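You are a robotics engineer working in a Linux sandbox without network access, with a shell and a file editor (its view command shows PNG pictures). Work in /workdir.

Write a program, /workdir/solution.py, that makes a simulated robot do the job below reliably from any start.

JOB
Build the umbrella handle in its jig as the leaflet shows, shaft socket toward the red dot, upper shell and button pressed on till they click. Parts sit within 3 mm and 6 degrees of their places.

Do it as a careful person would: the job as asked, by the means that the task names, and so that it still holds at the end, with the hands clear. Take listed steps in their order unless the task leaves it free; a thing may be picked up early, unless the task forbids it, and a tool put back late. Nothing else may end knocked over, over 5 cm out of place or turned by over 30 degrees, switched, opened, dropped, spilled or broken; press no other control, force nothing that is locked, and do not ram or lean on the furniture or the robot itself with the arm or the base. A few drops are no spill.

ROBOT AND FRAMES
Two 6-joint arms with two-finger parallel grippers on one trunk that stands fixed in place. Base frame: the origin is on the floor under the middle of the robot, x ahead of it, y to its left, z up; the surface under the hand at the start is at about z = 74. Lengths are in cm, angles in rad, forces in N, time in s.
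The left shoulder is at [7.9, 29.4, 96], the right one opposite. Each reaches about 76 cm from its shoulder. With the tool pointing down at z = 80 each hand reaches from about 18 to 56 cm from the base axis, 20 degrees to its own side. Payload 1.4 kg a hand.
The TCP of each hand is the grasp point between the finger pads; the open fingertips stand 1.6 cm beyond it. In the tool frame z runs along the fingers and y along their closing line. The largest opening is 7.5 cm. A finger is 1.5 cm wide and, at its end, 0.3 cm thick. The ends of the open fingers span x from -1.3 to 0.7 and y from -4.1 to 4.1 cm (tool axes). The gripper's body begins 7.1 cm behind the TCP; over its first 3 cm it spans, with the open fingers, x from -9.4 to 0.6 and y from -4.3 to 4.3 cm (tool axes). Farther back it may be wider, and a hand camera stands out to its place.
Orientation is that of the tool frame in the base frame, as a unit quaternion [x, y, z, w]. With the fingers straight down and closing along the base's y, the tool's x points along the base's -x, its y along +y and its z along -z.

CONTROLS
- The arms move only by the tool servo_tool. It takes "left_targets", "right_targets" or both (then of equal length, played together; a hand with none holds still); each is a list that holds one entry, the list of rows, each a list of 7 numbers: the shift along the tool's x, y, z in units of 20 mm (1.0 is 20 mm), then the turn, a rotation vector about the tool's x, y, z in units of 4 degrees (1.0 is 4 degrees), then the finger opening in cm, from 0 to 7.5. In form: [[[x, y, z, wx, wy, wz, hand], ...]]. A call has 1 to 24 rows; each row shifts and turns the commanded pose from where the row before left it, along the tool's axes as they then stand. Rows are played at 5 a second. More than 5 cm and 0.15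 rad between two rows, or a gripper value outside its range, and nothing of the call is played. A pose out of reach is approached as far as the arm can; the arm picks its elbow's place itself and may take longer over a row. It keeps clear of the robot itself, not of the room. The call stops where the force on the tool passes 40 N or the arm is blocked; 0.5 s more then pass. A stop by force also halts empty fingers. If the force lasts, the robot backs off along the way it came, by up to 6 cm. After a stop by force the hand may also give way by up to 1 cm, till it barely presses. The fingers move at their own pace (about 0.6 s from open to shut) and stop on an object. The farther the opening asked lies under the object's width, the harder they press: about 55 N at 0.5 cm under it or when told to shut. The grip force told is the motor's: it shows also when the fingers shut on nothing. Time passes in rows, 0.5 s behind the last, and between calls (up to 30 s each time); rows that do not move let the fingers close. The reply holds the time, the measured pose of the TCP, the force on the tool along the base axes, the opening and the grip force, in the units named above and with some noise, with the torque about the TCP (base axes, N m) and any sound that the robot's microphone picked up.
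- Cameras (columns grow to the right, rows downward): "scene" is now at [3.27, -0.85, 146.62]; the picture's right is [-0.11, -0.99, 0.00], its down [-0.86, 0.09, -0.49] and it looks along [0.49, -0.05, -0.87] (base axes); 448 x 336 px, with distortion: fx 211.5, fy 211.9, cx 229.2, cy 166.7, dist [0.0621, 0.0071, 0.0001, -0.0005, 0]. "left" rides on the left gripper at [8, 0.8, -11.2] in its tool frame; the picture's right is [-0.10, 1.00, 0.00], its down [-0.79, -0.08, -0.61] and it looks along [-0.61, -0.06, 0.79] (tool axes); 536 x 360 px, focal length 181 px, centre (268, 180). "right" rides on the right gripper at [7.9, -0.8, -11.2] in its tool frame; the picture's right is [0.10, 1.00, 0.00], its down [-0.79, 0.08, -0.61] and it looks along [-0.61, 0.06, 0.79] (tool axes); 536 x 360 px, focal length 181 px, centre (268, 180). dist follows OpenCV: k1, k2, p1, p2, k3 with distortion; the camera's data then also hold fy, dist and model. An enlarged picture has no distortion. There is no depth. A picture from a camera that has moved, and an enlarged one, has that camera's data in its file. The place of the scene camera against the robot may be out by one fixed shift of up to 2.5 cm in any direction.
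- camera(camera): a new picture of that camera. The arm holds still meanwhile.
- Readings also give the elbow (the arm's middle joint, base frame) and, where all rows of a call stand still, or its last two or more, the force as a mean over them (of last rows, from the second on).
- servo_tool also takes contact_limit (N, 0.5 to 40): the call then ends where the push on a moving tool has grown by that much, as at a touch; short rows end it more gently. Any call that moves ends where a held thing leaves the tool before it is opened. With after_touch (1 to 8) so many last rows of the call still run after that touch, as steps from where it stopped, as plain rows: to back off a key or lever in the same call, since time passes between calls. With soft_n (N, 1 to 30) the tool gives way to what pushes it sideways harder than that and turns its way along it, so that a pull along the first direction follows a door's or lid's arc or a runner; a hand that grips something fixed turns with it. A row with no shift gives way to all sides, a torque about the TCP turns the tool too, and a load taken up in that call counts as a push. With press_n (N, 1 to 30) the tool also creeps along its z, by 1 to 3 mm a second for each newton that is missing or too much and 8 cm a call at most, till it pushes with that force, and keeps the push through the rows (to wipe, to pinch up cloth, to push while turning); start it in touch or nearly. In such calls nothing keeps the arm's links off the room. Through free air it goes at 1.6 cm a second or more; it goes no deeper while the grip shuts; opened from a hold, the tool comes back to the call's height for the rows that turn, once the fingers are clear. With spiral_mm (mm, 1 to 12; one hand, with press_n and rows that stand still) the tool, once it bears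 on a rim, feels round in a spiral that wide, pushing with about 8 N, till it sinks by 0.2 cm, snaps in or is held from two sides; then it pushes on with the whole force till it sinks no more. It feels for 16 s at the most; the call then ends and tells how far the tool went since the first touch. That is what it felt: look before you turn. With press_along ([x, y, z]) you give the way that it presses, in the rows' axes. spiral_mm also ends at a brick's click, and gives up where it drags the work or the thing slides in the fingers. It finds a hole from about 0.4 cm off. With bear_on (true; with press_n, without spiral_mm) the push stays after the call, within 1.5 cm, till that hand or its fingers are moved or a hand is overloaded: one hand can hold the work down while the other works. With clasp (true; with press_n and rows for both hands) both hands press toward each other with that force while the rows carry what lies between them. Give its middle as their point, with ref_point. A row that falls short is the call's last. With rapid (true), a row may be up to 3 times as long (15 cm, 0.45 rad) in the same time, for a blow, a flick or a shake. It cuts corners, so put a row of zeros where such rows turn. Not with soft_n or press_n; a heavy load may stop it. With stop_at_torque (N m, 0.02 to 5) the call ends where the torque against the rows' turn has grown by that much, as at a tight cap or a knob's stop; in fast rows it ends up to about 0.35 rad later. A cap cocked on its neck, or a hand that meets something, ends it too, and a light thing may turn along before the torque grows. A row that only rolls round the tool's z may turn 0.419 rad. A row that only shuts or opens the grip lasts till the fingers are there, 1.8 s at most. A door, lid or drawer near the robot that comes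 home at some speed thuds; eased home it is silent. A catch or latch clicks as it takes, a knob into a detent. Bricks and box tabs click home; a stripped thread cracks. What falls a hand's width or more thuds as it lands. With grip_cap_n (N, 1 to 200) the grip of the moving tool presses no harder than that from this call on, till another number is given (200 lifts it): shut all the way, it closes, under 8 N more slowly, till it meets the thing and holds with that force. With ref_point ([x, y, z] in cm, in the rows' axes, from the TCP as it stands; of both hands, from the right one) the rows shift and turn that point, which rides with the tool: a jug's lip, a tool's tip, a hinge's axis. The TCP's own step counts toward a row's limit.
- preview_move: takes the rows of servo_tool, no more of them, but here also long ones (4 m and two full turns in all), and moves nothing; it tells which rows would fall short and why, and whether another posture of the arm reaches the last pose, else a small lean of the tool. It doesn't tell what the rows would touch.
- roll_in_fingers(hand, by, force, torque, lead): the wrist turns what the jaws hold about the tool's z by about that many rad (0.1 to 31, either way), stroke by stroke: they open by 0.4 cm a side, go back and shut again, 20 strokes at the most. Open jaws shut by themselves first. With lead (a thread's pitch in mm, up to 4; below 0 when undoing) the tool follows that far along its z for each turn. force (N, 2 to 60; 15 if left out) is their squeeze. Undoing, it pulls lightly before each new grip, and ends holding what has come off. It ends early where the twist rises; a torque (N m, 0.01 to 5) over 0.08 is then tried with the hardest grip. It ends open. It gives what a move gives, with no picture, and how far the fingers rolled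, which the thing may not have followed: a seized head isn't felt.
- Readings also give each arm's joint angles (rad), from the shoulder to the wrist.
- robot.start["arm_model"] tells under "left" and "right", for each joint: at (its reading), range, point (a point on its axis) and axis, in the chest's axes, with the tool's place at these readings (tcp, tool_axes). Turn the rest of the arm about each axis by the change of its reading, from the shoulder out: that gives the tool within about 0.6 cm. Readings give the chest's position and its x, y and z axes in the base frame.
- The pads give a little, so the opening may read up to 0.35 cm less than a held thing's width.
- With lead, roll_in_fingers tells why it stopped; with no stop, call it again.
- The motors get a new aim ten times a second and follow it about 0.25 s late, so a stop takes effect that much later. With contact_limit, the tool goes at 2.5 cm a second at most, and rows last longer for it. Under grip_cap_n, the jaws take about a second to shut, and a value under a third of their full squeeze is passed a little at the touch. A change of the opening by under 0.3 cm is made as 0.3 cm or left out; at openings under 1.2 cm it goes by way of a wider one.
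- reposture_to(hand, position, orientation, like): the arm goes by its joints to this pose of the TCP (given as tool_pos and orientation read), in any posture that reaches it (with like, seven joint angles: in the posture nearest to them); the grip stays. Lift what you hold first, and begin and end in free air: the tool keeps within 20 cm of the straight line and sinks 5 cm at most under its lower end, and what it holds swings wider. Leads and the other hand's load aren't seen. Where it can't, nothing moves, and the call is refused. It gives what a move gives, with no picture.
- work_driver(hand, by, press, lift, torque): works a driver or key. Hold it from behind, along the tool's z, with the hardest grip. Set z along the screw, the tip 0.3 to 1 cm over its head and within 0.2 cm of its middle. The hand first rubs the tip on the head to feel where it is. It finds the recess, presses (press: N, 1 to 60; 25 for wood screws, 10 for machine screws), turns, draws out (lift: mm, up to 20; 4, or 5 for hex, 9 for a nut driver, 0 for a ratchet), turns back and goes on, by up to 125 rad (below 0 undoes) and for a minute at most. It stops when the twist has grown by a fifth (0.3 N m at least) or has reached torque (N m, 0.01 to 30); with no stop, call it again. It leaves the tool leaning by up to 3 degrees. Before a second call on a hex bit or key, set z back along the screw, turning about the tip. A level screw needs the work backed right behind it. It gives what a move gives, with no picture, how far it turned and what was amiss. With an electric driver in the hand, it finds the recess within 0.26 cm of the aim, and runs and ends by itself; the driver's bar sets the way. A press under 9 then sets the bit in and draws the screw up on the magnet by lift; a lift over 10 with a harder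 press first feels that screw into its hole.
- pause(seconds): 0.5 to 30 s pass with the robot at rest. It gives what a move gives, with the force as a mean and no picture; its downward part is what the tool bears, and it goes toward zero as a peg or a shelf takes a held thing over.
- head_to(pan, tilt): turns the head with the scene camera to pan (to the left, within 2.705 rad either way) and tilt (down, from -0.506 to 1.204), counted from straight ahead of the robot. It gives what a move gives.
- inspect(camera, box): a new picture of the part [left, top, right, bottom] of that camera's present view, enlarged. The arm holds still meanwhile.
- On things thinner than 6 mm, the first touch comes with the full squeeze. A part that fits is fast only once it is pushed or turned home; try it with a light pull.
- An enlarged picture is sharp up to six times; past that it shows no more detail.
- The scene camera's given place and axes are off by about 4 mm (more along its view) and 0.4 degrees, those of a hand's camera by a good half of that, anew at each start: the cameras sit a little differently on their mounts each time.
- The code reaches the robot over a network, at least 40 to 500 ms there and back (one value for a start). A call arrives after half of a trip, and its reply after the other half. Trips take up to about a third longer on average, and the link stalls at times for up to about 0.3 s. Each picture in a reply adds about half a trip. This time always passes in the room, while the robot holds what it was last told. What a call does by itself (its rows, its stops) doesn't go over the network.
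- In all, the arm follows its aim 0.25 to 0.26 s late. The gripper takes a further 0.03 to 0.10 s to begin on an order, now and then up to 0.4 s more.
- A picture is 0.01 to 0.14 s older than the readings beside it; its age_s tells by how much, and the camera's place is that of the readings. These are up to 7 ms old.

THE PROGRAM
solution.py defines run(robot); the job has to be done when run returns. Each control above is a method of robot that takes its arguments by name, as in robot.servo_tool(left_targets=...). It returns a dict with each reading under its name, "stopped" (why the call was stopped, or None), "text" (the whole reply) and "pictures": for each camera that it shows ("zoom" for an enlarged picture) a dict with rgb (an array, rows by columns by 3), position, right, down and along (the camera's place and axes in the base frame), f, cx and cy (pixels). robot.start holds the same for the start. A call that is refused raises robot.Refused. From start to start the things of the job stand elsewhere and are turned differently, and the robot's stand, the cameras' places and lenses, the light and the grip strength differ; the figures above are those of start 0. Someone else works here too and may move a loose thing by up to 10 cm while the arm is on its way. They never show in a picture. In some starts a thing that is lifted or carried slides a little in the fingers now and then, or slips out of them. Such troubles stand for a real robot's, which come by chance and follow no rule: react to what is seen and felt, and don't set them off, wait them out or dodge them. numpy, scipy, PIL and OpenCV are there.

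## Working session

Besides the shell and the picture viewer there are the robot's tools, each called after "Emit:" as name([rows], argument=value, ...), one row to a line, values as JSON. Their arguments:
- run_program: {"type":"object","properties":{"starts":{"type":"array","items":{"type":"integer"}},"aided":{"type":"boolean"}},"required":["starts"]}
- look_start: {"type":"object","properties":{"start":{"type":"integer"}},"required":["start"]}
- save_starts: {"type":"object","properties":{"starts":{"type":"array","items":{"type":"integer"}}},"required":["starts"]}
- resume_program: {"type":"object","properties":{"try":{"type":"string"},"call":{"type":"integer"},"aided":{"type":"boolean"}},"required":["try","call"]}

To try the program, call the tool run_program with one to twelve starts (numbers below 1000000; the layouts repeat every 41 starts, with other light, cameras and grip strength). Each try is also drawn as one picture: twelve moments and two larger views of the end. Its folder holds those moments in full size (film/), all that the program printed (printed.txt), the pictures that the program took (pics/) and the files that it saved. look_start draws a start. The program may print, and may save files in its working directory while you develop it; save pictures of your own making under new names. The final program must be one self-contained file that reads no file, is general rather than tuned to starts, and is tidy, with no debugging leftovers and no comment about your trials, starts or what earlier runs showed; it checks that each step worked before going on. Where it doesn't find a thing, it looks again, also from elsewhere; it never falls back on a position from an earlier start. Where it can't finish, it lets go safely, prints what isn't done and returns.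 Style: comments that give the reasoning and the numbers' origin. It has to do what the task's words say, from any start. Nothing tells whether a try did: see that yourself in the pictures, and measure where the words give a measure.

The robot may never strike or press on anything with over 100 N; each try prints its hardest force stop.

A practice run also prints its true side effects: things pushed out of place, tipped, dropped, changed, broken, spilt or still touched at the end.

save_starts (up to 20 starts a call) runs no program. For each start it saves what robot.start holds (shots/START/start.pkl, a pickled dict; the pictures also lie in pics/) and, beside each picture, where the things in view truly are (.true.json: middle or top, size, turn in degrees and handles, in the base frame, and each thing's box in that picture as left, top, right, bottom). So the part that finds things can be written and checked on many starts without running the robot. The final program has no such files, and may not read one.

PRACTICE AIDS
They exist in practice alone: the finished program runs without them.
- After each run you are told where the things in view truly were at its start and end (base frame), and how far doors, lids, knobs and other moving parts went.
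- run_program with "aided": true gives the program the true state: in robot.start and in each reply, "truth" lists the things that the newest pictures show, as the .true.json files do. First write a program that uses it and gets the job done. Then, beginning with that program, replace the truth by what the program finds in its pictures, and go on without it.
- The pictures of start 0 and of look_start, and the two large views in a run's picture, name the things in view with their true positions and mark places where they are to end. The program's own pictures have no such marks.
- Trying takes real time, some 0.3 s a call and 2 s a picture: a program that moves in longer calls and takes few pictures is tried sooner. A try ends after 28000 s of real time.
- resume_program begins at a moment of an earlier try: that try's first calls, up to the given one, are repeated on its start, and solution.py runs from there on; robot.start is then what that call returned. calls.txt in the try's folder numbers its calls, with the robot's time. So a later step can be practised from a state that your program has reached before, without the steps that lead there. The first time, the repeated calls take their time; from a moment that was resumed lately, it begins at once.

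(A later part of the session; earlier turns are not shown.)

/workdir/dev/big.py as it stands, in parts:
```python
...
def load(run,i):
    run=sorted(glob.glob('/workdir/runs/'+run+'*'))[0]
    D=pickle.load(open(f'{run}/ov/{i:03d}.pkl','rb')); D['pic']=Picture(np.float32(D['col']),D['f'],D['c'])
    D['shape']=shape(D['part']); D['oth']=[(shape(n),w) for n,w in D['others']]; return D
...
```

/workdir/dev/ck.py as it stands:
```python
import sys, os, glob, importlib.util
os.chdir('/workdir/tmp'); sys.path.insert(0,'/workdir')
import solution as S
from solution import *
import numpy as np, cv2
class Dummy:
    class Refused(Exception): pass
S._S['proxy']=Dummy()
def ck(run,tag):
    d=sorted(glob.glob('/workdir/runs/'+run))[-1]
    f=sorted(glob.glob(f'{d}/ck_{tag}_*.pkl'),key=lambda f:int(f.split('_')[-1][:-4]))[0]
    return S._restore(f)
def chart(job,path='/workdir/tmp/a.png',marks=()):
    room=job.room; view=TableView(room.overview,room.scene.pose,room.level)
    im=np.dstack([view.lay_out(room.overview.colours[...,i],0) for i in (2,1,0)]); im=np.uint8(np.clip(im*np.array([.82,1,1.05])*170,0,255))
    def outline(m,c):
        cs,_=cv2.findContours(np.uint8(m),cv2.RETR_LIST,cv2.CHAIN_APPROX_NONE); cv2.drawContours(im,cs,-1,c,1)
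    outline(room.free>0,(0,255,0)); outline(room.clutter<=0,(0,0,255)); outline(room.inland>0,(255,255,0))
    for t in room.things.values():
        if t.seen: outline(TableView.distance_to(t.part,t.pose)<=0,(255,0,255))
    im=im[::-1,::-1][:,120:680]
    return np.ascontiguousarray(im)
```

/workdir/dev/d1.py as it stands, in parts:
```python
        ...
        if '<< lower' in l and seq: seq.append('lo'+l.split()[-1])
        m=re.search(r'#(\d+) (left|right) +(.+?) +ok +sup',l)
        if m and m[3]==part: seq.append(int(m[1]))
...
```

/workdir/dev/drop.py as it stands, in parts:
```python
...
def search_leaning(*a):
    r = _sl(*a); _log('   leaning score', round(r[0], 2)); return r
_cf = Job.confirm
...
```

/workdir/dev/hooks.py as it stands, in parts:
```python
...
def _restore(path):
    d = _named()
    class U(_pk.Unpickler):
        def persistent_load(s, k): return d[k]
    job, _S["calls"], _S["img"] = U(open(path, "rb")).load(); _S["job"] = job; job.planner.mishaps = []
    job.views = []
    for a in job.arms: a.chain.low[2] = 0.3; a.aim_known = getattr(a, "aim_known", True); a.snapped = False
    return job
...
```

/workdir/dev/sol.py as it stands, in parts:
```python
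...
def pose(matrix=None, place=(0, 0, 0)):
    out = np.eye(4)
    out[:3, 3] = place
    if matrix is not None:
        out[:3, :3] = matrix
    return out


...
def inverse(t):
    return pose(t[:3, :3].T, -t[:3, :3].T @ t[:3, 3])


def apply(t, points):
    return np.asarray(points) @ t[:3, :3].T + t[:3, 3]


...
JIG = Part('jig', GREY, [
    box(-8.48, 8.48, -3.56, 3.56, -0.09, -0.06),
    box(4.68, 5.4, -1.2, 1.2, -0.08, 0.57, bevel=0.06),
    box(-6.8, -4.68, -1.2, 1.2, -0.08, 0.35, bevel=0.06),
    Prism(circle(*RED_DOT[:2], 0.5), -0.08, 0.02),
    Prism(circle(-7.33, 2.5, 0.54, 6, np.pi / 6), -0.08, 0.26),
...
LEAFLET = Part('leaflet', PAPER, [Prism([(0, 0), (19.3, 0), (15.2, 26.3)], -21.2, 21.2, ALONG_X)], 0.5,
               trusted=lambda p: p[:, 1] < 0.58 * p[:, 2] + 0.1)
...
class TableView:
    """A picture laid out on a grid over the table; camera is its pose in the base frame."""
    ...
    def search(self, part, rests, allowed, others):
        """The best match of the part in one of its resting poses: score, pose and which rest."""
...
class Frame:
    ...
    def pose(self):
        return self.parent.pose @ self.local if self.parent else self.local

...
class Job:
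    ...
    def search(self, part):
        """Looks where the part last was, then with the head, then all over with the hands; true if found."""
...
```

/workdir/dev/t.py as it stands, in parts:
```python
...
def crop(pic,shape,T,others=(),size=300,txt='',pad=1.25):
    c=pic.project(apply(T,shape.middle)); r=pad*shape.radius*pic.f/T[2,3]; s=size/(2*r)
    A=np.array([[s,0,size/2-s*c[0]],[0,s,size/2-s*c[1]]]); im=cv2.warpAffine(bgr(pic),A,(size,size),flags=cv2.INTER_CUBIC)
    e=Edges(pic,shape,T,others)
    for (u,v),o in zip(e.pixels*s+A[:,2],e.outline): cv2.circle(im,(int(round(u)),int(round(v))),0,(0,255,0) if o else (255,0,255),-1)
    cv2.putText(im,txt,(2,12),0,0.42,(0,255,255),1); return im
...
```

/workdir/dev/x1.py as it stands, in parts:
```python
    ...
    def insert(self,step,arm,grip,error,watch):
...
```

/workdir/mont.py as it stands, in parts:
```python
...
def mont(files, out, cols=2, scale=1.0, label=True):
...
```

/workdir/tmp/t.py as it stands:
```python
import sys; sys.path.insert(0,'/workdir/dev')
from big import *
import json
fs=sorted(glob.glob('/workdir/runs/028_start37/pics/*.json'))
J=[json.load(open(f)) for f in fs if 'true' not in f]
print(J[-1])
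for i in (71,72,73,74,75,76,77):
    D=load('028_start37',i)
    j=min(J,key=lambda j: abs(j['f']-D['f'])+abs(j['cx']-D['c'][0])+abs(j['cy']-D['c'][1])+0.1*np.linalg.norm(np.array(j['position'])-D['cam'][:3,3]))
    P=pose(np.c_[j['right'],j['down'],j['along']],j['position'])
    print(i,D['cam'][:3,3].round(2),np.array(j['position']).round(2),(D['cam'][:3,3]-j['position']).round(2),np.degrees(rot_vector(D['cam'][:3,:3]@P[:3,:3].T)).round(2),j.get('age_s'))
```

```bash
cd /workdir; ls runs/044_start0/film; sed -n '/^\[1112/,/^\[1200/p' runs/044_start0/log.txt | cut -c1-210 | grep -v "travel\| grip " | sed -n '20,95p'
```

```text
00_0s.png
01_108s.png
02_184s.png
03_391s.png
04_600s.png
05_1030s.png
06_1269s.png
07_1754s.png
08_2164s.png
09_2951s.png
10_3453s.png
11_4026s.png
[1130  2800.3]  gl l [43.9   5.18 76.61] r-a [-0.05 -0.05  0.07] dq [ 2  2 -7 10  2  0] F None gap 0.98 
[1131  2802.7]  gl l [43.83  5.22 77.98] r-a [-0.11 -0.02 -0.05] dq [ 3  5 -9 13  3  1] F [-0.72, 1.06, -0.22] gap 0.98 
[1132  2802.7] #298 left  spring       ok  sup 0.79 col 0.64 share 0.71 chi   6.5 d 15 off [ 0.006 -0.028  0.816] [1.  2.1 0.2] 
[1132  2802.7] >> place spring left
[1136  2818.1] #299 left  spring       BAD sup 0.68 col 0.73 share 0.71 chi   0.2 d 15 off [ 0.162 -0.139  0.767] [ 0.2 -0.2  0.2] 
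[1137  2818.1] #300 left  spring       ok  sup 0.92 col 0.58 share 0.82 chi   0.6 d 15 off [ 0.244 -0.205  1.154] [-1.5 -3.2 -0.3] 
[1138  2818.1] #301 left  jig          ok  sup 0.91 col 0.78 share 0.52 chi   0.7 d 20 off [-0.173  0.04  -0.026] [-0.   0.1  0.1] 
[1139  2818.1] #302 left  lower shell  ok  sup 0.94 col 0.93 share 0.45 chi   1.8 d 20 off [ 0.057 -0.028 -0.012] [ 0.1 -0.   0.3] 
[1139  2818.1] #303 left  spring       ok  sup 0.92 col 0.62 share 0.70 chi   0.3 d 15 off [ 0.302 -0.224  1.056] [-0.  -0.1 -0.1] 
[1139  2818.1]    watch rel [ 0.466 -0.316  3.793] [-0.5 -3.2 28.2]
[1140  2821.7]  gl l [53.13  6.28 80.72] r-a [-0.06 -0.15  0.47] dq [ 1 -6 -4  8 -5 -4] F [-3.01, 0.94, 0.0] gap 0.98 rel [ 0.145 -0.05   3.162] [-0.  -0.3 29.7]
[1141  2821.7] #304 left  lower shell  ok  sup 0.92 col 0.97 share 0.48 chi   4.0 d 19 off [ 0.182 -0.116 -0.013] [-0.1 -0.1 -0.1] 
[1141  2821.7] #305 left  spring       ok  sup 0.91 col 0.62 share 0.68 chi   0.4 d 15 off [ 0.281 -0.21   0.987] [-0.  -0.2  0.1] 
[1141  2821.7]    watch rel [-0.031  0.061  3.178] [ 0.1 -0.5 29.9]
[1142  2823.4]  gl l [53.29  6.44 80.44] r-a [ 0.02 -0.13  0.4 ] dq [  0  -1 -12  12  -4  -5] F [-3.01, 0.94, -0.12] gap 0.98 rel [-0.03   0.103  2.887] [ 0.1 -0.2 29.9]
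[1143  2823.4] #306 left  lower shell  ok  sup 0.96 col 0.97 share 0.48 chi   0.2 d 19 off [ 0.02   0.005 -0.01 ] [ 0.  0. -0.] 
[1143  2823.4] #307 left  spring       ok  sup 0.87 col 0.66 share 0.68 chi   0.6 d 15 off [ 0.251 -0.177  0.84 ] [-0.1  0.   0.1] 
[1143  2823.4]    watch rel [-0.047  0.107  2.892] [-0.  -0.2 30. ]
[1144  2825.7]  gl l [53.23  6.43 80.11] r-a [ 0.04 -0.13  0.29] dq [  2   0 -10   9   0   0] F [3.06, -0.58, 0.05] gap 0.98 rel [-0.028  0.049  2.559] [ 0.   0.1 30.3]
[1145  2825.7] #308 left  lower shell  ok  sup 0.94 col 0.97 share 0.46 chi   0.3 d 18 off [ 0.038 -0.015  0.014] [ 0. -0. -0.] 
[1145  2825.7] #309 left  spring       ok  sup 0.86 col 0.69 share 0.68 chi   0.5 d 15 off [ 0.235 -0.183  0.816] [ 0.1 -0.  -0.2] 
[1145  2825.7]    watch rel [-0.062  0.06   2.545] [ 0.1  0.1 30.2]
[1146  2827.3]  gl l [53.24  6.43 79.97] r-a [ 0.07 -0.13  0.38] dq [  2  -2 -11  10   0   0] F [1.05, 0.28, 0.54] gap 0.98 rel [-0.025  0.059  2.412] [ 0.1  0.  30.1]
[1147  2827.3] #310 left  lower shell  ok  sup 0.94 col 0.97 share 0.46 chi   0.1 d 18 off [ 0.017 -0.017 -0.017] [-0. -0. -0.] 
[1147  2827.3] #311 left  spring       ok  sup 0.87 col 0.69 share 0.68 chi   0.2 d 15 off [ 0.229 -0.172  0.793] [ 0.  -0.1  0.1] 
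[1147  2827.3]    watch rel [-0.04   0.072  2.433] [ 0.2 -0.  30.3]
[1148  2829.0]  gl l [53.24  6.4  79.75] r-a [ 0.11 -0.15  0.37] dq [  2   0 -15  12   2   1] F [-1.82, 0.94, 0.67] gap 0.98 rel [0.003 0.055 2.201] [ 0.1  0.1 30.2]
[1149  2829.0] #312 left  lower shell  ok  sup 0.94 col 0.97 share 0.45 chi   0.4 d 18 off [ 0.005 -0.     0.038] [ 0. -0.  0.] 
[1149  2829.0] #313 left  spring       ok  sup 0.84 col 0.69 share 0.68 chi   0.5 d 15 off [ 0.224 -0.158  0.76 ] [-0.1  0.2  0. ] 
[1149  2829.0]    watch rel [-0.001  0.061  2.166] [ 0.   0.3 30.2]
[1150  2830.7]  gl l [52.97  6.43 79.12] r-a [-0.12 -0.12 -0.01] dq [ 4 -1  0  2  4  5] F [4.07, -0.91, -0.63] gap 0.98 rel [-0.026 -0.218  1.571] [-0.2  0.5 30.2]
[1151  2831.8]  gl l [53.19  6.37 79.17] r-a [-0.01 -0.17  0.34] dq [ 3 -2 -9 11  2  0] F [-5.23, 1.81, 0.42] gap 0.98 rel [0.036 0.015 1.617] [-0.1  0.2 30. ]
[1152  2833.6]  gl l [53.21  6.34 79.04] r-a [ 0.02 -0.22  0.52] dq [  4  -3 -15  17   2   1] F [2.1, -0.48, 1.86] gap 0.98 rel [0.07  0.031 1.496] [-0.1  0.2 30. ]
[1153  2835.3]  gl l [53.23  6.37 79.02] r-a [ 0.07 -0.23  0.79] dq [  3  -9 -14  19   0   2] F [-1.26, 0.28, 1.89] gap 0.98 rel [0.041 0.061 1.474] [ 0.   0.  30.1]
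[1154  2836.5]  gl l [53.23  6.37 79.01] r-a [ 0.11 -0.26  1.06] dq [  4 -11 -21  27   0   3] F [-0.13, 0.35, 2.48] gap 0.98 rel [0.045 0.058 1.464] [ 0.   0.  30.1]
[1155  2837.7]  gl l [53.32  6.33 79.03] r-a [ 0.24 -0.32  1.34] dq [  4 -12 -31  35   1   4] F [0.4, 0.04, 2.96] gap 0.98 rel [0.078 0.151 1.481] [ 0.2  0.  30.1]
[1155  2837.7] << lower 0.0
[1156  2837.7] #314 left  lower shell  ok  sup 0.91 col 0.96 share 0.41 chi   0.6 d 18 off [-0.048  0.056 -0.051] [0.  0.  0.1] 
[1156  2837.7] #315 left  spring       ok  sup 0.86 col 0.56 share 0.69 chi   0.6 d 15 off [ 0.298 -0.223  1.055] [-0.1 -0.1  0. ] 
[1156  2837.7]    watch rel [0.121 0.097 1.535] [ 0.1 -0.2 30. ]
[1156  2837.7] >> let_go left
[1158  2840.2]  gl l [53.32  6.07 79.93] r-a [-0.11 -0.06  0.11] dq [ 1 -6  7 -1  0  1] F None gap 2.39 
[1159  2842.7]  gl l [53.32  6.06 82.52] r-a [-0.13 -0.06 -0.29] dq [1 5 0 1 0 2] F [-2.3, 0.86, -0.71] gap 2.39 
[1159  2842.7] >> check_seat spring left
[1160  2842.7] #316 left  jig          ok  sup 0.94 col 0.78 share 0.58 chi   0.6 d 21 off [ 0.058 -0.076 -0.   ] [-0.1 -0.1 -0.1] 
[1161  2842.7] #317 left  lower shell  ok  sup 0.90 col 0.98 share 0.65 chi   2.6 d 21 off [ 0.021  0.016 -0.005] [ 0.  0. -0.] 
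[1161  2842.7]    watch rel [0.164 0.082 1.884] [-0.1  0.1 30.1]
[1161  2842.7] #318 left  spring       BAD sup 0.48 col 0.00 share 1.00 chi   4.1 d 18 off [ 0.74  -0.319  2.622] [-0.3  0.4  0. ] 
[1161  2842.7] #319 left  spring       BAD sup 0.42 col 0.00 share 0.92 chi   1.3 d 19 off [ 0.307 -0.074  1.752] [-4.2 -4.5  0.6] 
[1165  2853.5] #320 left  jig          ok  sup 0.94 col 0.78 share 0.72 chi   0.2 d 17 off [ 0.08  -0.04  -0.037] [-0.  -0.  -0.1] 
[1166  2853.5] #321 left  lower shell  ok  sup 0.53 col 0.72 share 0.75 chi   0.6 d 17 off [-0.005  0.002  0.012] [-0.1 -0.  -0. ] 
[1166  2853.5]    watch rel [0. 0. 0.] [ 0.  0. 30.]
[1166  2853.5] #322 left  spring       BAD sup 0.60 col 0.00 share 0.57 chi   4.3 d 17 off [ 0.07  -0.116  0.192] [-0.   1.5  0.1] 
[1166  2853.5] #323 left  spring       ok  sup 0.88 col 0.50 share 1.00 chi  35.2 d 18 off [ 1.335 -0.71   0.441] [  2.8 -11.5   0.4] 
[1166  2853.5]    misfit spring 5.24 [ 1.336 -0.261  0.942] [  5.8 -10.5  30.2]
[1169  2861.3] #324 left  jig          ok  sup 0.95 col 0.81 share 0.60 chi   1.5 d 17 off [-0.256  0.081  0.001] [-0.   0.1  0.3] 
[1170  2861.3] #325 left  lower shell  ok  sup 0.75 col 0.74 share 0.70 chi   2.6 d 17 off [-0.041  0.006  0.009] [-0.1 -0.   0. ] 
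[1170  2861.3]    watch rel [ 1.337 -0.262  0.941] [  5.8 -10.5  30.2]
[1170  2861.3] #326 left  spring       ok  sup 0.71 col 0.63 share 0.69 chi  16.0 d 16 off [ 0.528  0.111 -0.774] [-0.4  0.5 -3.1] 
[1170  2861.3]    misfit spring 6.91 [1.774 0.334 0.102] [  5.5 -10.   27.2]
[1170  2861.3] << check_seat False
[1170  2861.3]    misfit spring 6.91 [1.774 0.334 0.102] [  5.5 -10.   27.2]
[1170  2861.3] >> recover spring
[1170  2861.3] >> recheck_arms 
[1170  2861.3] >> misses_jig left
[1173  2872.6] #327 left  jig          ok  sup 0.96 col 0.86 share 0.81 chi   0.3 d 22 off [-0.058 -0.036 -0.055] [-0.1  0.1  0.1] 
[1173  2872.6] << misses_jig False
[1173  2872.6] >> review 
[1174  2878.3] >> check_seat lower shell left
[1175  2878.3] #328 left  jig          ok  sup 0.96 col 0.84 share 0.58 chi   0.5 d 17 off [ 0.089 -0.05   0.073] [ 0.  -0.  -0.1] 
[1176  2878.3] #329 left  jig          ok  sup 0.93 col 0.74 share 0.39 chi   1.7 d 17 off [-0.003  0.019 -0.015] [-0.  -0.1 -0. ] 
[1176  2878.3]    watch rel [ 0.083 -0.023  0.027] [-0.1 -0.  -0.4]
[1176  2878.3] #330 left  lower shell  ok  sup 0.89 col 0.82 share 0.77 chi   0.1 d 17 off [ 0.013 -0.006  0.014] [-0.3  0.  -0.4] 
[1176  2878.3]    misfit lower shell 0.09 [ 0.013 -0.006  0.014] [-0.3  0.  -0.4]
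[1176  2878.3] << check_seat True
[1176  2878.3] >> plan spring
```

View /workdir/runs/044_start0/film.png

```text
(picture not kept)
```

```bash
cd /workdir/dev; python - <<'E'
from big import *
ims=[]
for i in (298,303,313,315,318,323):
    D=load('044_start0',i); ims.append(crop(D['pic'],D['shape'],D['fit'],D['oth'],440,f'#{i}',3.2))
if os.path.exists('/workdir/tmp/a.png'): os.remove('/workdir/tmp/a.png')
mont(ims,'/workdir/tmp/a.png',3)
E
cd ..; sed -n '/^\[1077/,/^\[1131/p' runs/044_start0/log.txt | cut -c1-170 | grep -v "travel\| gl " | tail -32
```

```text
[1077  2705.7] >> pick spring left w1.05 LOOSE pitch -68 cost 27.8
[1080  2729.5]  grip 2.45 gap 2.45 moved [-0.1  -0.21  0.2 ]
[1081  2729.5] #283 left  spring       ok  sup 0.88 col 0.67 share 0.62 chi   0.3 d 19 off [ 0.122 -0.021 -0.325] [-1.2  0.5 -0.5] 
[1081  2729.5] >> is_reversed left spring
[1081  2729.5] << is_reversed False
[1083  2732.1] #284 left  spring       ok  sup 0.72 col 0.68 share 0.64 chi   4.4 d 17 off [-0.049 -0.236 -0.033] [-0.5  0.2 -0.9] 
[1085  2734.4] #285 left  spring       ok  sup 0.78 col 0.65 share 0.59 chi   0.2 d 16 off [ 0.113 -0.02  -0.23 ] [-0.1  0.1 -0.4] 
[1087  2736.1] #286 left  spring       ok  sup 0.79 col 0.70 share 0.54 chi   1.1 d 15 off [ 0.139 -0.012 -0.037] [-0.  -0.1 -0.7] 
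[1089  2737.8] #287 left  spring       ok  sup 0.83 col 0.60 share 0.58 chi   0.1 d 15 off [ 0.149 -0.028 -0.249] [ 0.   0.  -0.4] 
[1090  2740.5]     servo_tool left {'grip_cap_n': 40}   [] pos [54.81, 3.79, 79.1] F [-0.42, 0.34, 0.37] gap 0.97 34.8
[1090  2740.5]  grip 0.05 gap 0.97 moved [ 0.01 -0.24  0.24]
[1093  2743.8] #288 left  spring       ok  sup 0.84 col 0.70 share 0.87 chi   1.6 d 15 off [-0.231  0.007  0.101] [-2.8 -8.6 -0.2] 
[1093  2743.8] >> set_down spring left
[1097  2759.3] #289 left  spring       ok  sup 0.89 col 0.82 share 0.84 chi   0.3 d 15 off [0.026 0.011 0.055] [-1.5  0.8 -0.6] 
[1108  2773.9] << lower 0.3
[1108  2773.9] >> let_go left
[1109  2775.3]  grip 2.38 gap 2.38 moved [-0.28  0.17  0.22]
[1112  2778.3] #290 left  spring       ok  sup 0.78 col 0.84 share 1.00 chi   0.6 d 19 off [-0.224 -0.004  0.063] [0.1 0.1 1.2] 
[1112  2778.3] >> plan spring
[1112  2778.3] >> pick spring left w1.05 grip pitch -15 cost 0.5
[1114  2784.2]  grip 2.45 gap 2.38 moved [-0.13 -0.08  0.14]
[1115  2784.2] #291 left  spring       ok  sup 0.84 col 0.87 share 1.00 chi   0.3 d 19 off [-0.038 -0.082 -0.045] [0.1 0.  0.7] 
[1115  2784.2] >> is_reversed left spring
[1115  2784.2] << is_reversed False
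[1117  2786.7] #292 left  spring       ok  sup 0.76 col 0.87 share 1.00 chi   2.3 d 18 off [ 0.135  0.026 -0.071] [ 0.1 -0.1  0.9] 
[1119  2789.0] #293 left  spring       ok  sup 0.82 col 0.75 share 1.00 chi   0.1 d 16 off [-0.002  0.005  0.035] [ 0.1 -0.   0.2] 
[1121  2790.7] #294 left  spring       ok  sup 0.79 col 0.55 share 1.00 chi   0.5 d 16 off [-0.095  0.076 -0.246] [0.1 0.  0.1] 
[1123  2792.4] #295 left  spring       ok  sup 0.86 col 0.58 share 1.00 chi   0.6 d 16 off [-0.088  0.071 -0.199] [0.1 0.  0. ] 
[1125  2794.1] #296 left  spring       ok  sup 0.84 col 0.58 share 1.00 chi   0.1 d 16 off [ 0.006 -0.021  0.104] [0.  0.  0.2] 
[1127  2795.8] #297 left  spring       ok  sup 0.85 col 0.65 share 1.00 chi   0.2 d 16 off [-0.081  0.09  -0.343] [ 0.1  0.  -0. ] 
[1129  2799.5]     servo_tool left {'grip_cap_n': 40}   [] pos [44.32, 4.9, 76.32] F [-0.21, 0.45, 0.19] gap 0.98 33.7
[1129  2799.5]  grip 0.05 gap 0.98 moved [-0.15 -0.06  0.24]
```

View /workdir/tmp/a.png

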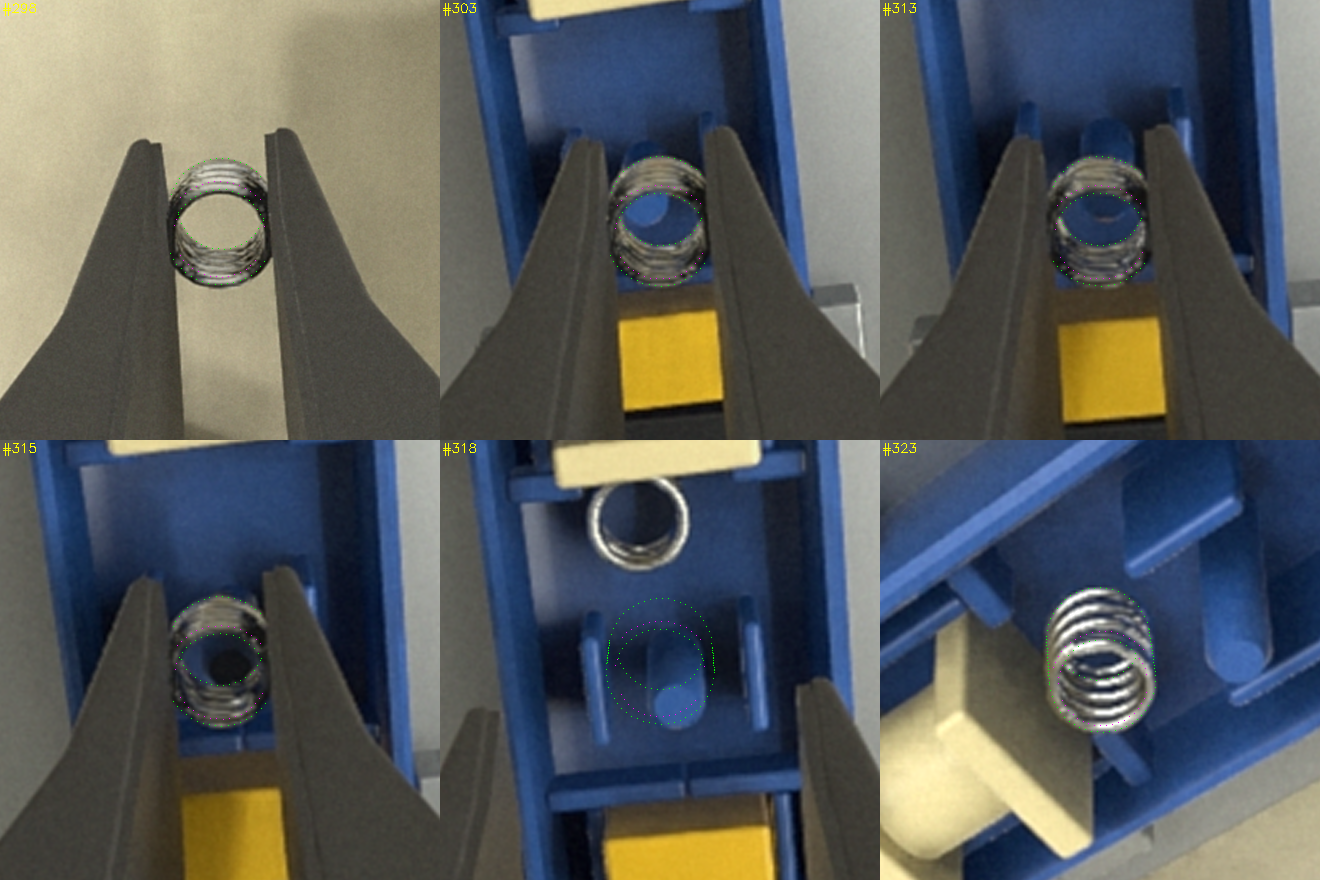

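```bash
cd /workdir; cat > tmp/st.py <<'E'
import glob,re,collections,numpy as np
res=collections.defaultdict(list)
for d in sorted(glob.glob('runs/03[269]*')+glob.glob('runs/04[1-4]*')):
    part=None; last=None
    for l in open(d+'/log.txt'):
        m=re.search(r'>> place (.*) (left|right)',l)
        if m: part=m.group(1)
        if '>> let_go' in l or 'TROUBLE' in l: part=None
        m=re.search(r' gl .*r-a \[([^\]]*)\].*rel \[([^\]]*)\]',l)
        if m: last=(float(m.group(1).split()[2]),float(m.group(2).split()[2]))
        m=re.search(r'<< lower ([-\d.]+)',l)
        if m and part: res[part].append((round(last[1],2),last[0],float(m.group(1)),d[5:]))
for p in res:
    a=[r for r in res[p] if r[1]>0.75]
    print(p,len(res[p]),'blocked:',' '.join(f'{r[0]}{"*" if r[2] else ""}' for r in sorted(a)))
E
python tmp/st.py
```

```text
lower shell 88 blocked: -0.13* -0.11* -0.1* -0.1* -0.1* -0.1* -0.09* -0.09* -0.08* -0.08* -0.08* -0.08* -0.07* -0.07* -0.07* -0.07* -0.06* -0.06* -0.06* -0.05* -0.04* -0.04* -0.03* -0.03* -0.03* -0.03* -0.02* -0.02* -0.02* -0.02* -0.02* -0.02* -0.02* -0.01* -0.0* -0.0* 0.0* 0.02* 0.03* 0.07* 0.08 0.15 0.21 0.21* 0.25* 0.3* 0.45*
shaft socket 41 blocked: 
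strap eye 48 blocked: 0.15 0.67* 0.84* 0.85* 0.88* 0.94*
lock block 42 blocked: 0.52 0.53 0.58 0.58* 0.67*
spring 47 blocked: 1.48 1.58* 1.72* 1.82* 1.89* 1.93* 2.04* 2.06*
catch 36 blocked: 
upper shell 35 blocked: 0.07 0.07 0.07 0.07 0.08 0.08 0.08 0.08 0.09 0.09 0.1 0.1 0.11 0.11 0.12 0.12 0.13 0.13 0.13 0.14 0.14 0.14 0.15 0.15 0.15 0.17 0.18 0.18 0.19
button 37 blocked: 0.1 0.17 0.18 0.27 0.28 0.28
```

```bash
cd /workdir; for s in 0 7 11; do grep -E "jigpic|leaning score|found|#[0-9]+ .*(socket|eye|block|spring|catch|upper|button)|>> scan|>> pick" runs/044_start$s/log.txt | awk '/jigpic/{p=1} />> (scan|pick)/{p=0} p' | sed -E 's/^\[ *([0-9]+) +[0-9.]+\] */ /; s/ (left|right) +/ /; s/ off .*//; s/est-true.*//; s/leaning score/ls/; s/ +/ /g' | tr '\n' ' ' | sed 's/ jigpic/\n/g' | cut -c1-230 | head -$([ $s = 11 ] && echo 8 || echo 24); echo; done
```

```text
 901  ls 1.18  found lower shell True [0.5 1.6 1.9] z [-0.01 -0.09 1. ]  
 902  ls 1.06  #058 shaft socket ok sup 0.94 col 0.63 share 0.88 chi 0.0 d 19  #060 shaft socket ok sup 0.92 col 0.68 share 0.97 chi 6.3 d 17  found shaft socket True [3.8 0. 1.7] z [ 0.02 -0.41 0.91]  
 903  ls 0.75  #109 strap eye ok sup 0.90 col 0.92 share 0.94 chi 0.1 d 21  #111 strap eye ok sup 0.88 col 0.48 share 1.00 chi 1.9 d 17  found strap eye True [-4. 4.2 0.4] z [ 0.52 -0.85 0.09]  
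 904  ls 1.23  #159 lock block ok sup 0.94 col 0.99 share 1.00 chi 0.1 d 18  #161 lock block BAD sup 0.54 col 0.93 share 1.00 chi 1.0 d 17  found lock block False [ 2.7 6. -0.8] z [ 0.24 -0.93 -0.3 ]  
 905  ls 0.55 
 906  ls 0.56 
 907  ls 0.88  #252 spring ok sup 0.94 col 0.76 share 0.95 chi 0.0 d 15  #254 spring ok sup 0.71 col 0.90 share 1.00 chi 17.6 d 15  found spring True [2.7 1.8 2.9] z [-0.01 -0.92 -0.39]  
 908  ls 0.78  #262 spring ok sup 1.00 col 0.99 share 0.19 chi 1.7 d 18  #264 spring BAD sup 0.46 col 0.65 share 0.82 chi 11.4 d 16  found spring False [-2.8 3. 0.7] z [-0.05 0.95 0.32]  
 909  ls 0.55 
 910  ls 0.71  #273 spring ok sup 0.89 col 0.76 share 0.94 chi 0.0 d 15  #275 spring BAD sup 0.68 col 0.58 share 0.81 chi 0.3 d 17  found spring False [2.3 1.4 1.7] z [ 0.05 -0.95 -0.3 ]  
 911  ls 0.79  #280 spring ok sup 0.87 col 0.75 share 0.95 chi 0.4 d 18  #282 spring ok sup 0.71 col 0.59 share 0.74 chi 1.9 d 18  found spring True [2.4 1.4 1.8] z [-0.02 0.94 0.34]  
 912  ls 0.59 
 913  ls 0.59 


 901  ls 0.83  found lower shell True [-2.9 -0.4 1.7] z [0.03 0.14 0.99]  
 902  ls 0.86  #070 shaft socket ok sup 0.85 col 0.74 share 0.89 chi 0.1 d 17  #072 shaft socket BAD sup 0.38 col 0.41 share 0.91 chi 4.8 d 18  found shaft socket False [2.3 0.3 2.2] z [-0.06 -0.94 0.33]  
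 903  ls 1.26  #074 shaft socket ok sup 1.00 col 0.85 share 0.99 chi 0.0 d 17  #076 shaft socket ok sup 0.90 col 0.54 share 1.00 chi 0.4 d 17  found shaft socket True [2.8 0. 1.7] z [0.02 0.4 0.91]  
 904  ls 0.84  #128 strap eye ok sup 0.86 col 0.64 share 1.00 chi 0.0 d 14  #130 strap eye BAD sup 0.20 col 0.08 share 1.00 chi 11.7 d 18  found strap eye False [-1. 2.9 2. ] z [ 0.01 -0.95 0.3 ]  
 905  ls 0.83  #132 strap eye ok sup 0.90 col 0.71 share 0.79 chi 0.6 d 17  #134 strap eye ok sup 0.90 col 0.84 share 0.98 chi 0.9 d 17  found strap eye True [-7.1 4.3 0.1] z [-0.01 0.5 0.86]  
 906  ls 0.65 
 907  ls 1.31  #238 spring ok sup 1.00 col 0.73 share 0.87 chi 0.0 d 16  #240 spring BAD sup 0.56 col 0.55 share 0.99 chi 0.5 d 17  found spring False [-2.4 -0.1 2.5] z [-0.05 0.45 0.89]  
 908  ls 1.04  #242 spring ok sup 0.90 col 0.80 share 1.00 chi 0.1 d 16  #244 spring ok sup 0.92 col 0.70 share 1.00 chi 0.7 d 16  found spring True [-2.5 0.1 2.6] z [-0.03 -0.04 1. ]  
 909  ls 0.48 
 910  ls 1.14  #284 catch ok sup 1.00 col 0.97 share 0.85 chi 0.7 d 15  #286 catch BAD sup 0.50 col 0.47 share 1.00 chi 6.2 d 17  found catch False [3.1 0.3 2.5] z [ 0.01 -0.37 0.93]  
 911  ls 0.66  #288 catch ok sup 0.72 col 0.85 share 1.00 chi 0.0 d 15  #290 catch BAD sup 0.29 col 0.67 share 1.00 chi 22.6 d 17  found catch False [6.8 2.9 1.5] z [0.01 0.99 0.1 ]  
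 912  ls 0.77  #292 catch ok sup 0.76 col 0.86 share 1.00 chi 0.0 d 21  #294 catch BAD sup 0.14 col 0.66 share 0.83 chi 14.6 d 17  found catch False [-6.8 -2. 1.2] z [-0.79 -0.01 0.62]  
 913  ls 1.27  #304 catch ok sup 1.00 col 0.98 share 0.50 chi 0.2 d 14  #306 catch BAD sup 0.48 col 0.67 share 0.92 chi 14.8 d 17  found catch False [ 2.7 -0.3 2. ] z [-0.29 -0.29 -0.91]  
 914  ls 0.64 
 915  ls 1.24  #316 catch ok sup 0.99 col 0.97 share 0.77 chi 0.0 d 14  #318 catch BAD sup 0.32 col 0.47 share 0.92 chi 7.4 d 17  found catch False [ 2.8 -0.2 2.2] z [0.33 0.25 0.91]  
 916  ls 0.79  #321 catch ok sup 0.75 col 0.81 share 0.93 chi 0.0 d 19  #323 catch BAD sup 0.25 col 0.42 share 1.00 chi 17.3 d 16  found catch False [-6.7 -1.5 1.5] z [-0.82 0. 0.57]  
 917  ls 1.28  #331 catch ok sup 1.00 col 0.98 share 0.45 chi 0.3 d 14  #333 catch BAD sup 0.35 col 0.49 share 0.95 chi 8.6 d 16  found catch False [ 2.7 -0.2 2. ] z [-0.32 -0.28 -0.9 ]  
 918  ls 1.25  #338 catch ok sup 0.98 col 0.98 share 0.67 chi 0.0 d 15  #340 catch BAD sup 0.39 col 0.60 share 0.91 chi 9.2 d 17  found catch False [ 2.7 -0.3 2. ] z [0.25 0.26 0.93]  
 919  ls 1.24  #343 catch ok sup 1.00 col 0.97 share 0.72 chi 0.1 d 18  #345 catch ok sup 0.93 col 0.54 share 1.00 chi 15.3 d 17  found catch True [ 3.2 -0. 3. ] z [-0.01 -0.04 1. ]  
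 920  ls 0.58 
 921  ls 1.2  #497 button ok sup 1.00 col 0.99 share 0.55 chi 0.1 d 18  #499 button BAD sup 0.38 col 0.61 share 1.00 chi 3.2 d 17  found button False [ 2.2 -1.5 3. ] z [-0.22 0.59 0.78]  
 922  ls 1.21  #501 button ok sup 1.00 col 0.99 share 0.32 chi 0.2 d 15  #503 button BAD sup 0.46 col 0.64 share 0.90 chi 1.9 d 17  found button False [ 1.7 -0.9 3.5] z [ 0.4 -0.22 0.89]  
 923  ls 1.41  #505 button ok sup 1.00 col 0.94 share 0.88 chi 0.2 d 14  #507 button ok sup 0.72 col 0.64 share 1.00 chi 5.3 d 17  found button True [ 1.9 -1. 3.6] z [0.21 0.03 0.98]  


 901  ls 1.14  #067 shaft socket ok sup 1.00 col 0.65 share 1.00 chi 0.0 d 15  #069 shaft socket ok sup 0.93 col 0.78 share 1.00 chi 1.7 d 18  found shaft socket True [4.4 1.5 2.3] z [-0.01 0.03 1. ]  
 902  ls 0.79  #111 strap eye ok sup 0.91 col 0.94 share 1.00 chi 0.4 d 23  #113 strap eye ok sup 0.90 col 0.91 share 1.00 chi 9.3 d 17  found strap eye True [-2.1 5.1 -0.3] z [-0.11 -0.99 0.01]  
 903  ls 1.32  #164 lock block ok sup 0.94 col 0.97 share 0.93 chi 0.0 d 18  #166 lock block ok sup 0.93 col 0.73 share 0.99 chi 2.4 d 17  found lock block True [-2.8 0. 1.6] z [ 0. -1. 0.01]  
 904  ls 1.36  #172 lock block ok sup 0.99 col 0.89 share 0.95 chi 0.9 d 16  #174 lock block ok sup 0.98 col 0.64 share 0.98 chi 1.7 d 16  found lock block True [-2.6 0. 1.6] z [-0. -1. -0.]  
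 905  ls 1.22  #187 lock block ok sup 0.93 col 0.86 share 1.00 chi 0.0 d 17  #189 lock block BAD sup 0.40 col 0.37 share 1.00 chi 18.3 d 17  found lock block False [-1.8 -0.2 2.8] z [ 0.39 -0.62 0.68]  
 906  ls 1.47  #197 lock block ok sup 1.00 col 0.97 share 0.82 chi 0.0 d 17  #199 lock block ok sup 0.94 col 0.84 share 0.91 chi 2.0 d 16  found lock block True [-2.7 0.1 1.6] z [ 0. -1. 0.03]  
 907  ls 1.4  #202 lock block ok sup 0.99 col 0.94 share 0.96 chi 0.0 d 15  #204 lock block ok sup 0.87 col 0.83 share 0.95 chi 2.9 d 17  found lock block True [-2.7 0. 1.6] z [-0. 1. 0.04]  
```

```bash
cd /workdir/dev; python - <<'E'
from big import *
ims=[]
for run,ids in (('044_start7',(284,286,304,306,316,318,497,499,238,240,70,72)),('044_start0',(159,161,273,275))):
  for i in ids:
    D=load(run,i); ims.append(crop(D['pic'],D['shape'],D['fit'],D['oth'],300,f'#{i}',1.9))
if os.path.exists('/workdir/tmp/a.png'): os.remove('/workdir/tmp/a.png')
mont(ims,'/workdir/tmp/a.png',4)
E
```

```text
(no output)
```

View /workdir/tmp/a.png

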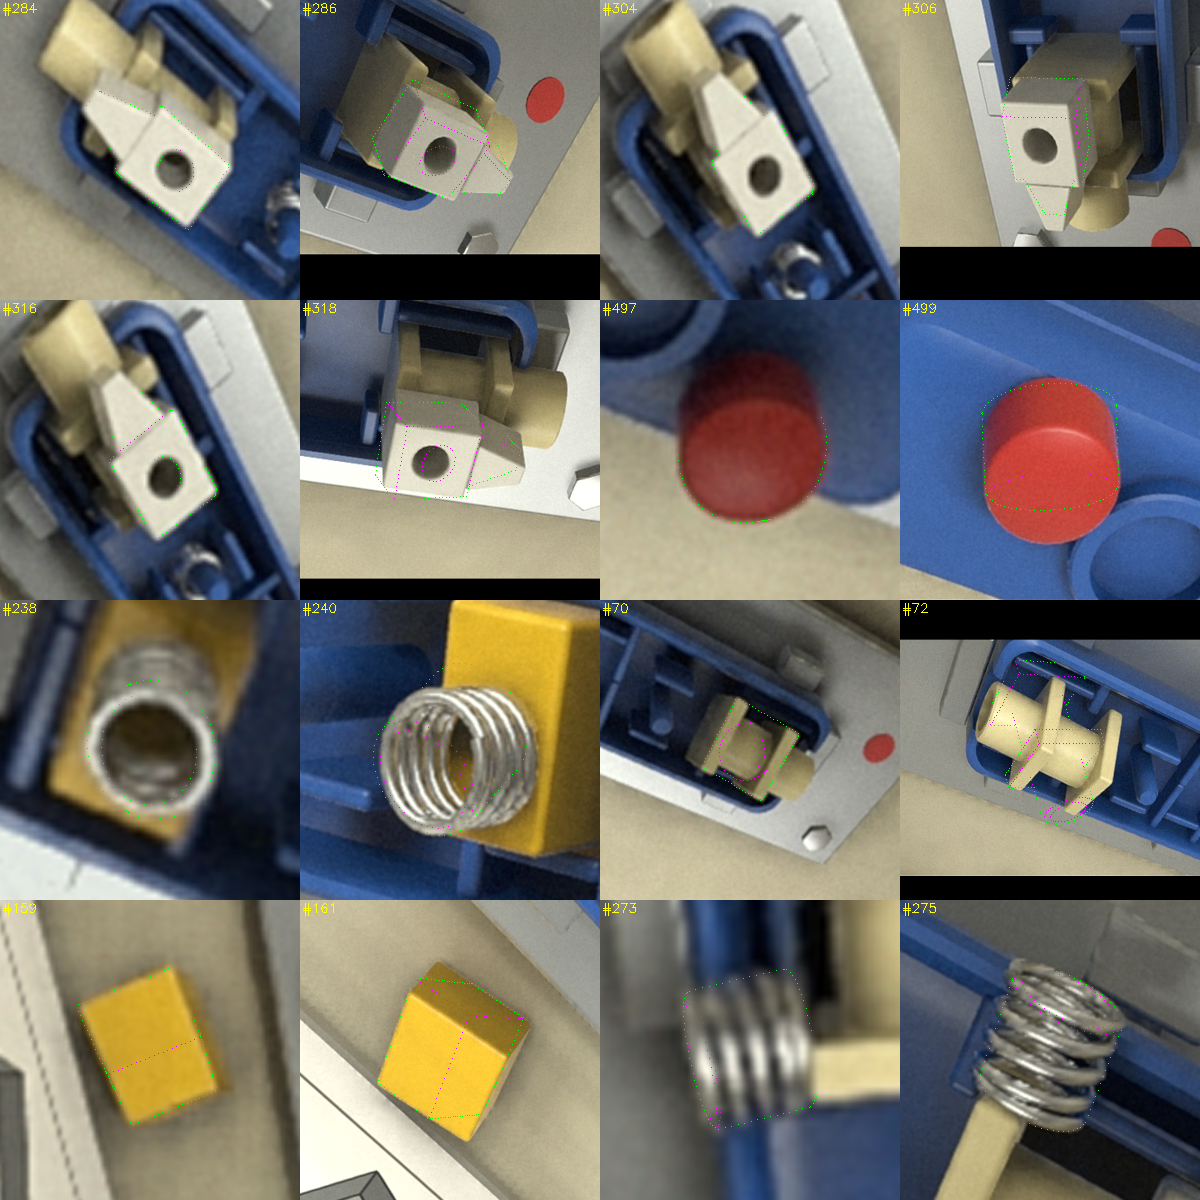

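```bash
cd /workdir; cat > tmp/st.py <<'E'
import sys; sys.path.insert(0,'/workdir/dev')
from ck import *
seen={}
for f in sorted(glob.glob('/workdir/runs/0[34]*/ck_0_*.pkl')):
    s=int(f.split('_start')[1].split('/')[0])
    if s%41 in seen: continue
    try: job=S._restore(f)
    except Exception as e: continue
    seen[s%41]=1; J=job.things[JIG].pose
    rel=np.array([apply(inverse(J),t.pose[:3,3])[:2] for t in job.things.values() if t.seen and t.part not in (JIG,LEAFLET)])
    cl=TableView.GRID[job.room.clutter<=0]; c=apply(inverse(J),np.c_[cl,np.zeros(len(cl))])[:,:2] if len(cl) else np.zeros((1,2))
    print(s%41,len(rel),'max',np.linalg.norm(rel,axis=1).max().round(),'x',rel[:,0].min().round(),rel[:,0].max().round(),'y',rel[:,1].min().round(),rel[:,1].max().round(),'boxes x',c[:,0].min().round(),end=' | ')
E
python tmp/st.py
```

```text
34 8 max 31.0 x -16.0 25.0 y -19.0 1.0 boxes x 32.0 | 0 8 max 27.0 x -8.0 24.0 y -22.0 4.0 boxes x 32.0 | 7 8 max 24.0 x -17.0 19.0 y -18.0 6.0 boxes x 32.0 | 11 8 max 25.0 x -17.0 20.0 y -19.0 -2.0 boxes x 32.0 | 16 8 max 25.0 x -12.0 23.0 y -21.0 1.0 boxes x 32.0 | 17 8 max 28.0 x -8.0 28.0 y -20.0 4.0 boxes x 32.0 | 20 8 max 26.0 x -16.0 26.0 y -16.0 7.0 boxes x 32.0 | 25 7 max 31.0 x -6.0 29.0 y -17.0 5.0 boxes x 31.0 | 30 8 max 28.0 x -19.0 28.0 y -17.0 7.0 boxes x 30.0 | 37 6 max 29.0 x -19.0 19.0 y -22.0 -2.0 boxes x 32.0 | 3 8 max 24.0 x -20.0 19.0 y -20.0 5.0 boxes x 32.0 | 4 8 max 26.0 x -14.0 25.0 y -20.0 8.0 boxes x 32.0 | 6 8 max 29.0 x -17.0 21.0 y -22.0 4.0 boxes x 10.0 | 8 8 max 23.0 x -17.0 20.0 y -19.0 6.0 boxes x 31.0 | 9 8 max 21.0 x -16.0 20.0 y -18.0 7.0 boxes x 32.0 | 10 8 max 27.0 x -18.0 23.0 y -21.0 8.0 boxes x 32.0 | 12 8 max 28.0 x -14.0 27.0 y -14.0 3.0 boxes x 2.0 | 13 8 max 28.0 x -17.0 26.0 y -17.0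 3.0 boxes x 32.0 | 14 8 max 27.0 x -17.0 25.0 y -21.0 10.0 boxes x 32.0 | 15 8 max 27.0 x -15.0 19.0 y -22.0 8.0 boxes x 32.0 | 1 8 max 27.0 x -16.0 27.0 y -20.0 -6.0 boxes x 31.0 | 2 7 max 28.0 x -6.0 23.0 y -16.0 9.0 boxes x 27.0 | 5 8 max 27.0 x -21.0 21.0 y -17.0 7.0 boxes x 29.0 | 18 8 max 27.0 x -17.0 24.0 y -21.0 8.0 boxes x 32.0 | 19 8 max 23.0 x -17.0 23.0 y -19.0 1.0 boxes x 32.0 | 21 8 max 19.0 x -19.0 17.0 y -15.0 7.0 boxes x 32.0 | 22 8 max 24.0 x -15.0 24.0 y -20.0 8.0 boxes x 31.0 | 23 6 max 35.0 x -18.0 9.0 y -12.0 35.0 boxes x -24.0 | 24 8 max 28.0 x -14.0 25.0 y -14.0 3.0 boxes x 32.0 | 26 8 max 32.0 x -9.0 28.0 y -19.0 6.0 boxes x 30.0 | 27 8 max 26.0 x -18.0 21.0 y -20.0 -3.0 boxes x 13.0 | 28 8 max 23.0 x -17.0 22.0 y -20.0 2.0 boxes x 16.0 | 29 8 max 22.0 x -15.0 19.0 y -20.0 1.0 boxes x 32.0 | 31 8 max 29.0 x -16.0 28.0 y -21.0 -5.0 boxes x 32.0 | 32 8 max 28.0 x -20.0 25.0 y -21.0 5.0 boxes x 32.0 | 33 8 max 22.0 x -19.0 18.0 y -17.0 2.0 boxes x 32.0 | 35 8 max 23.0 x -21.0 21.0 y -14.0 7.0 boxes x 32.0 | 38 8 max 24.0 x -16.0 22.0 y -18.0 10.0 boxes x 32.0 | 
```

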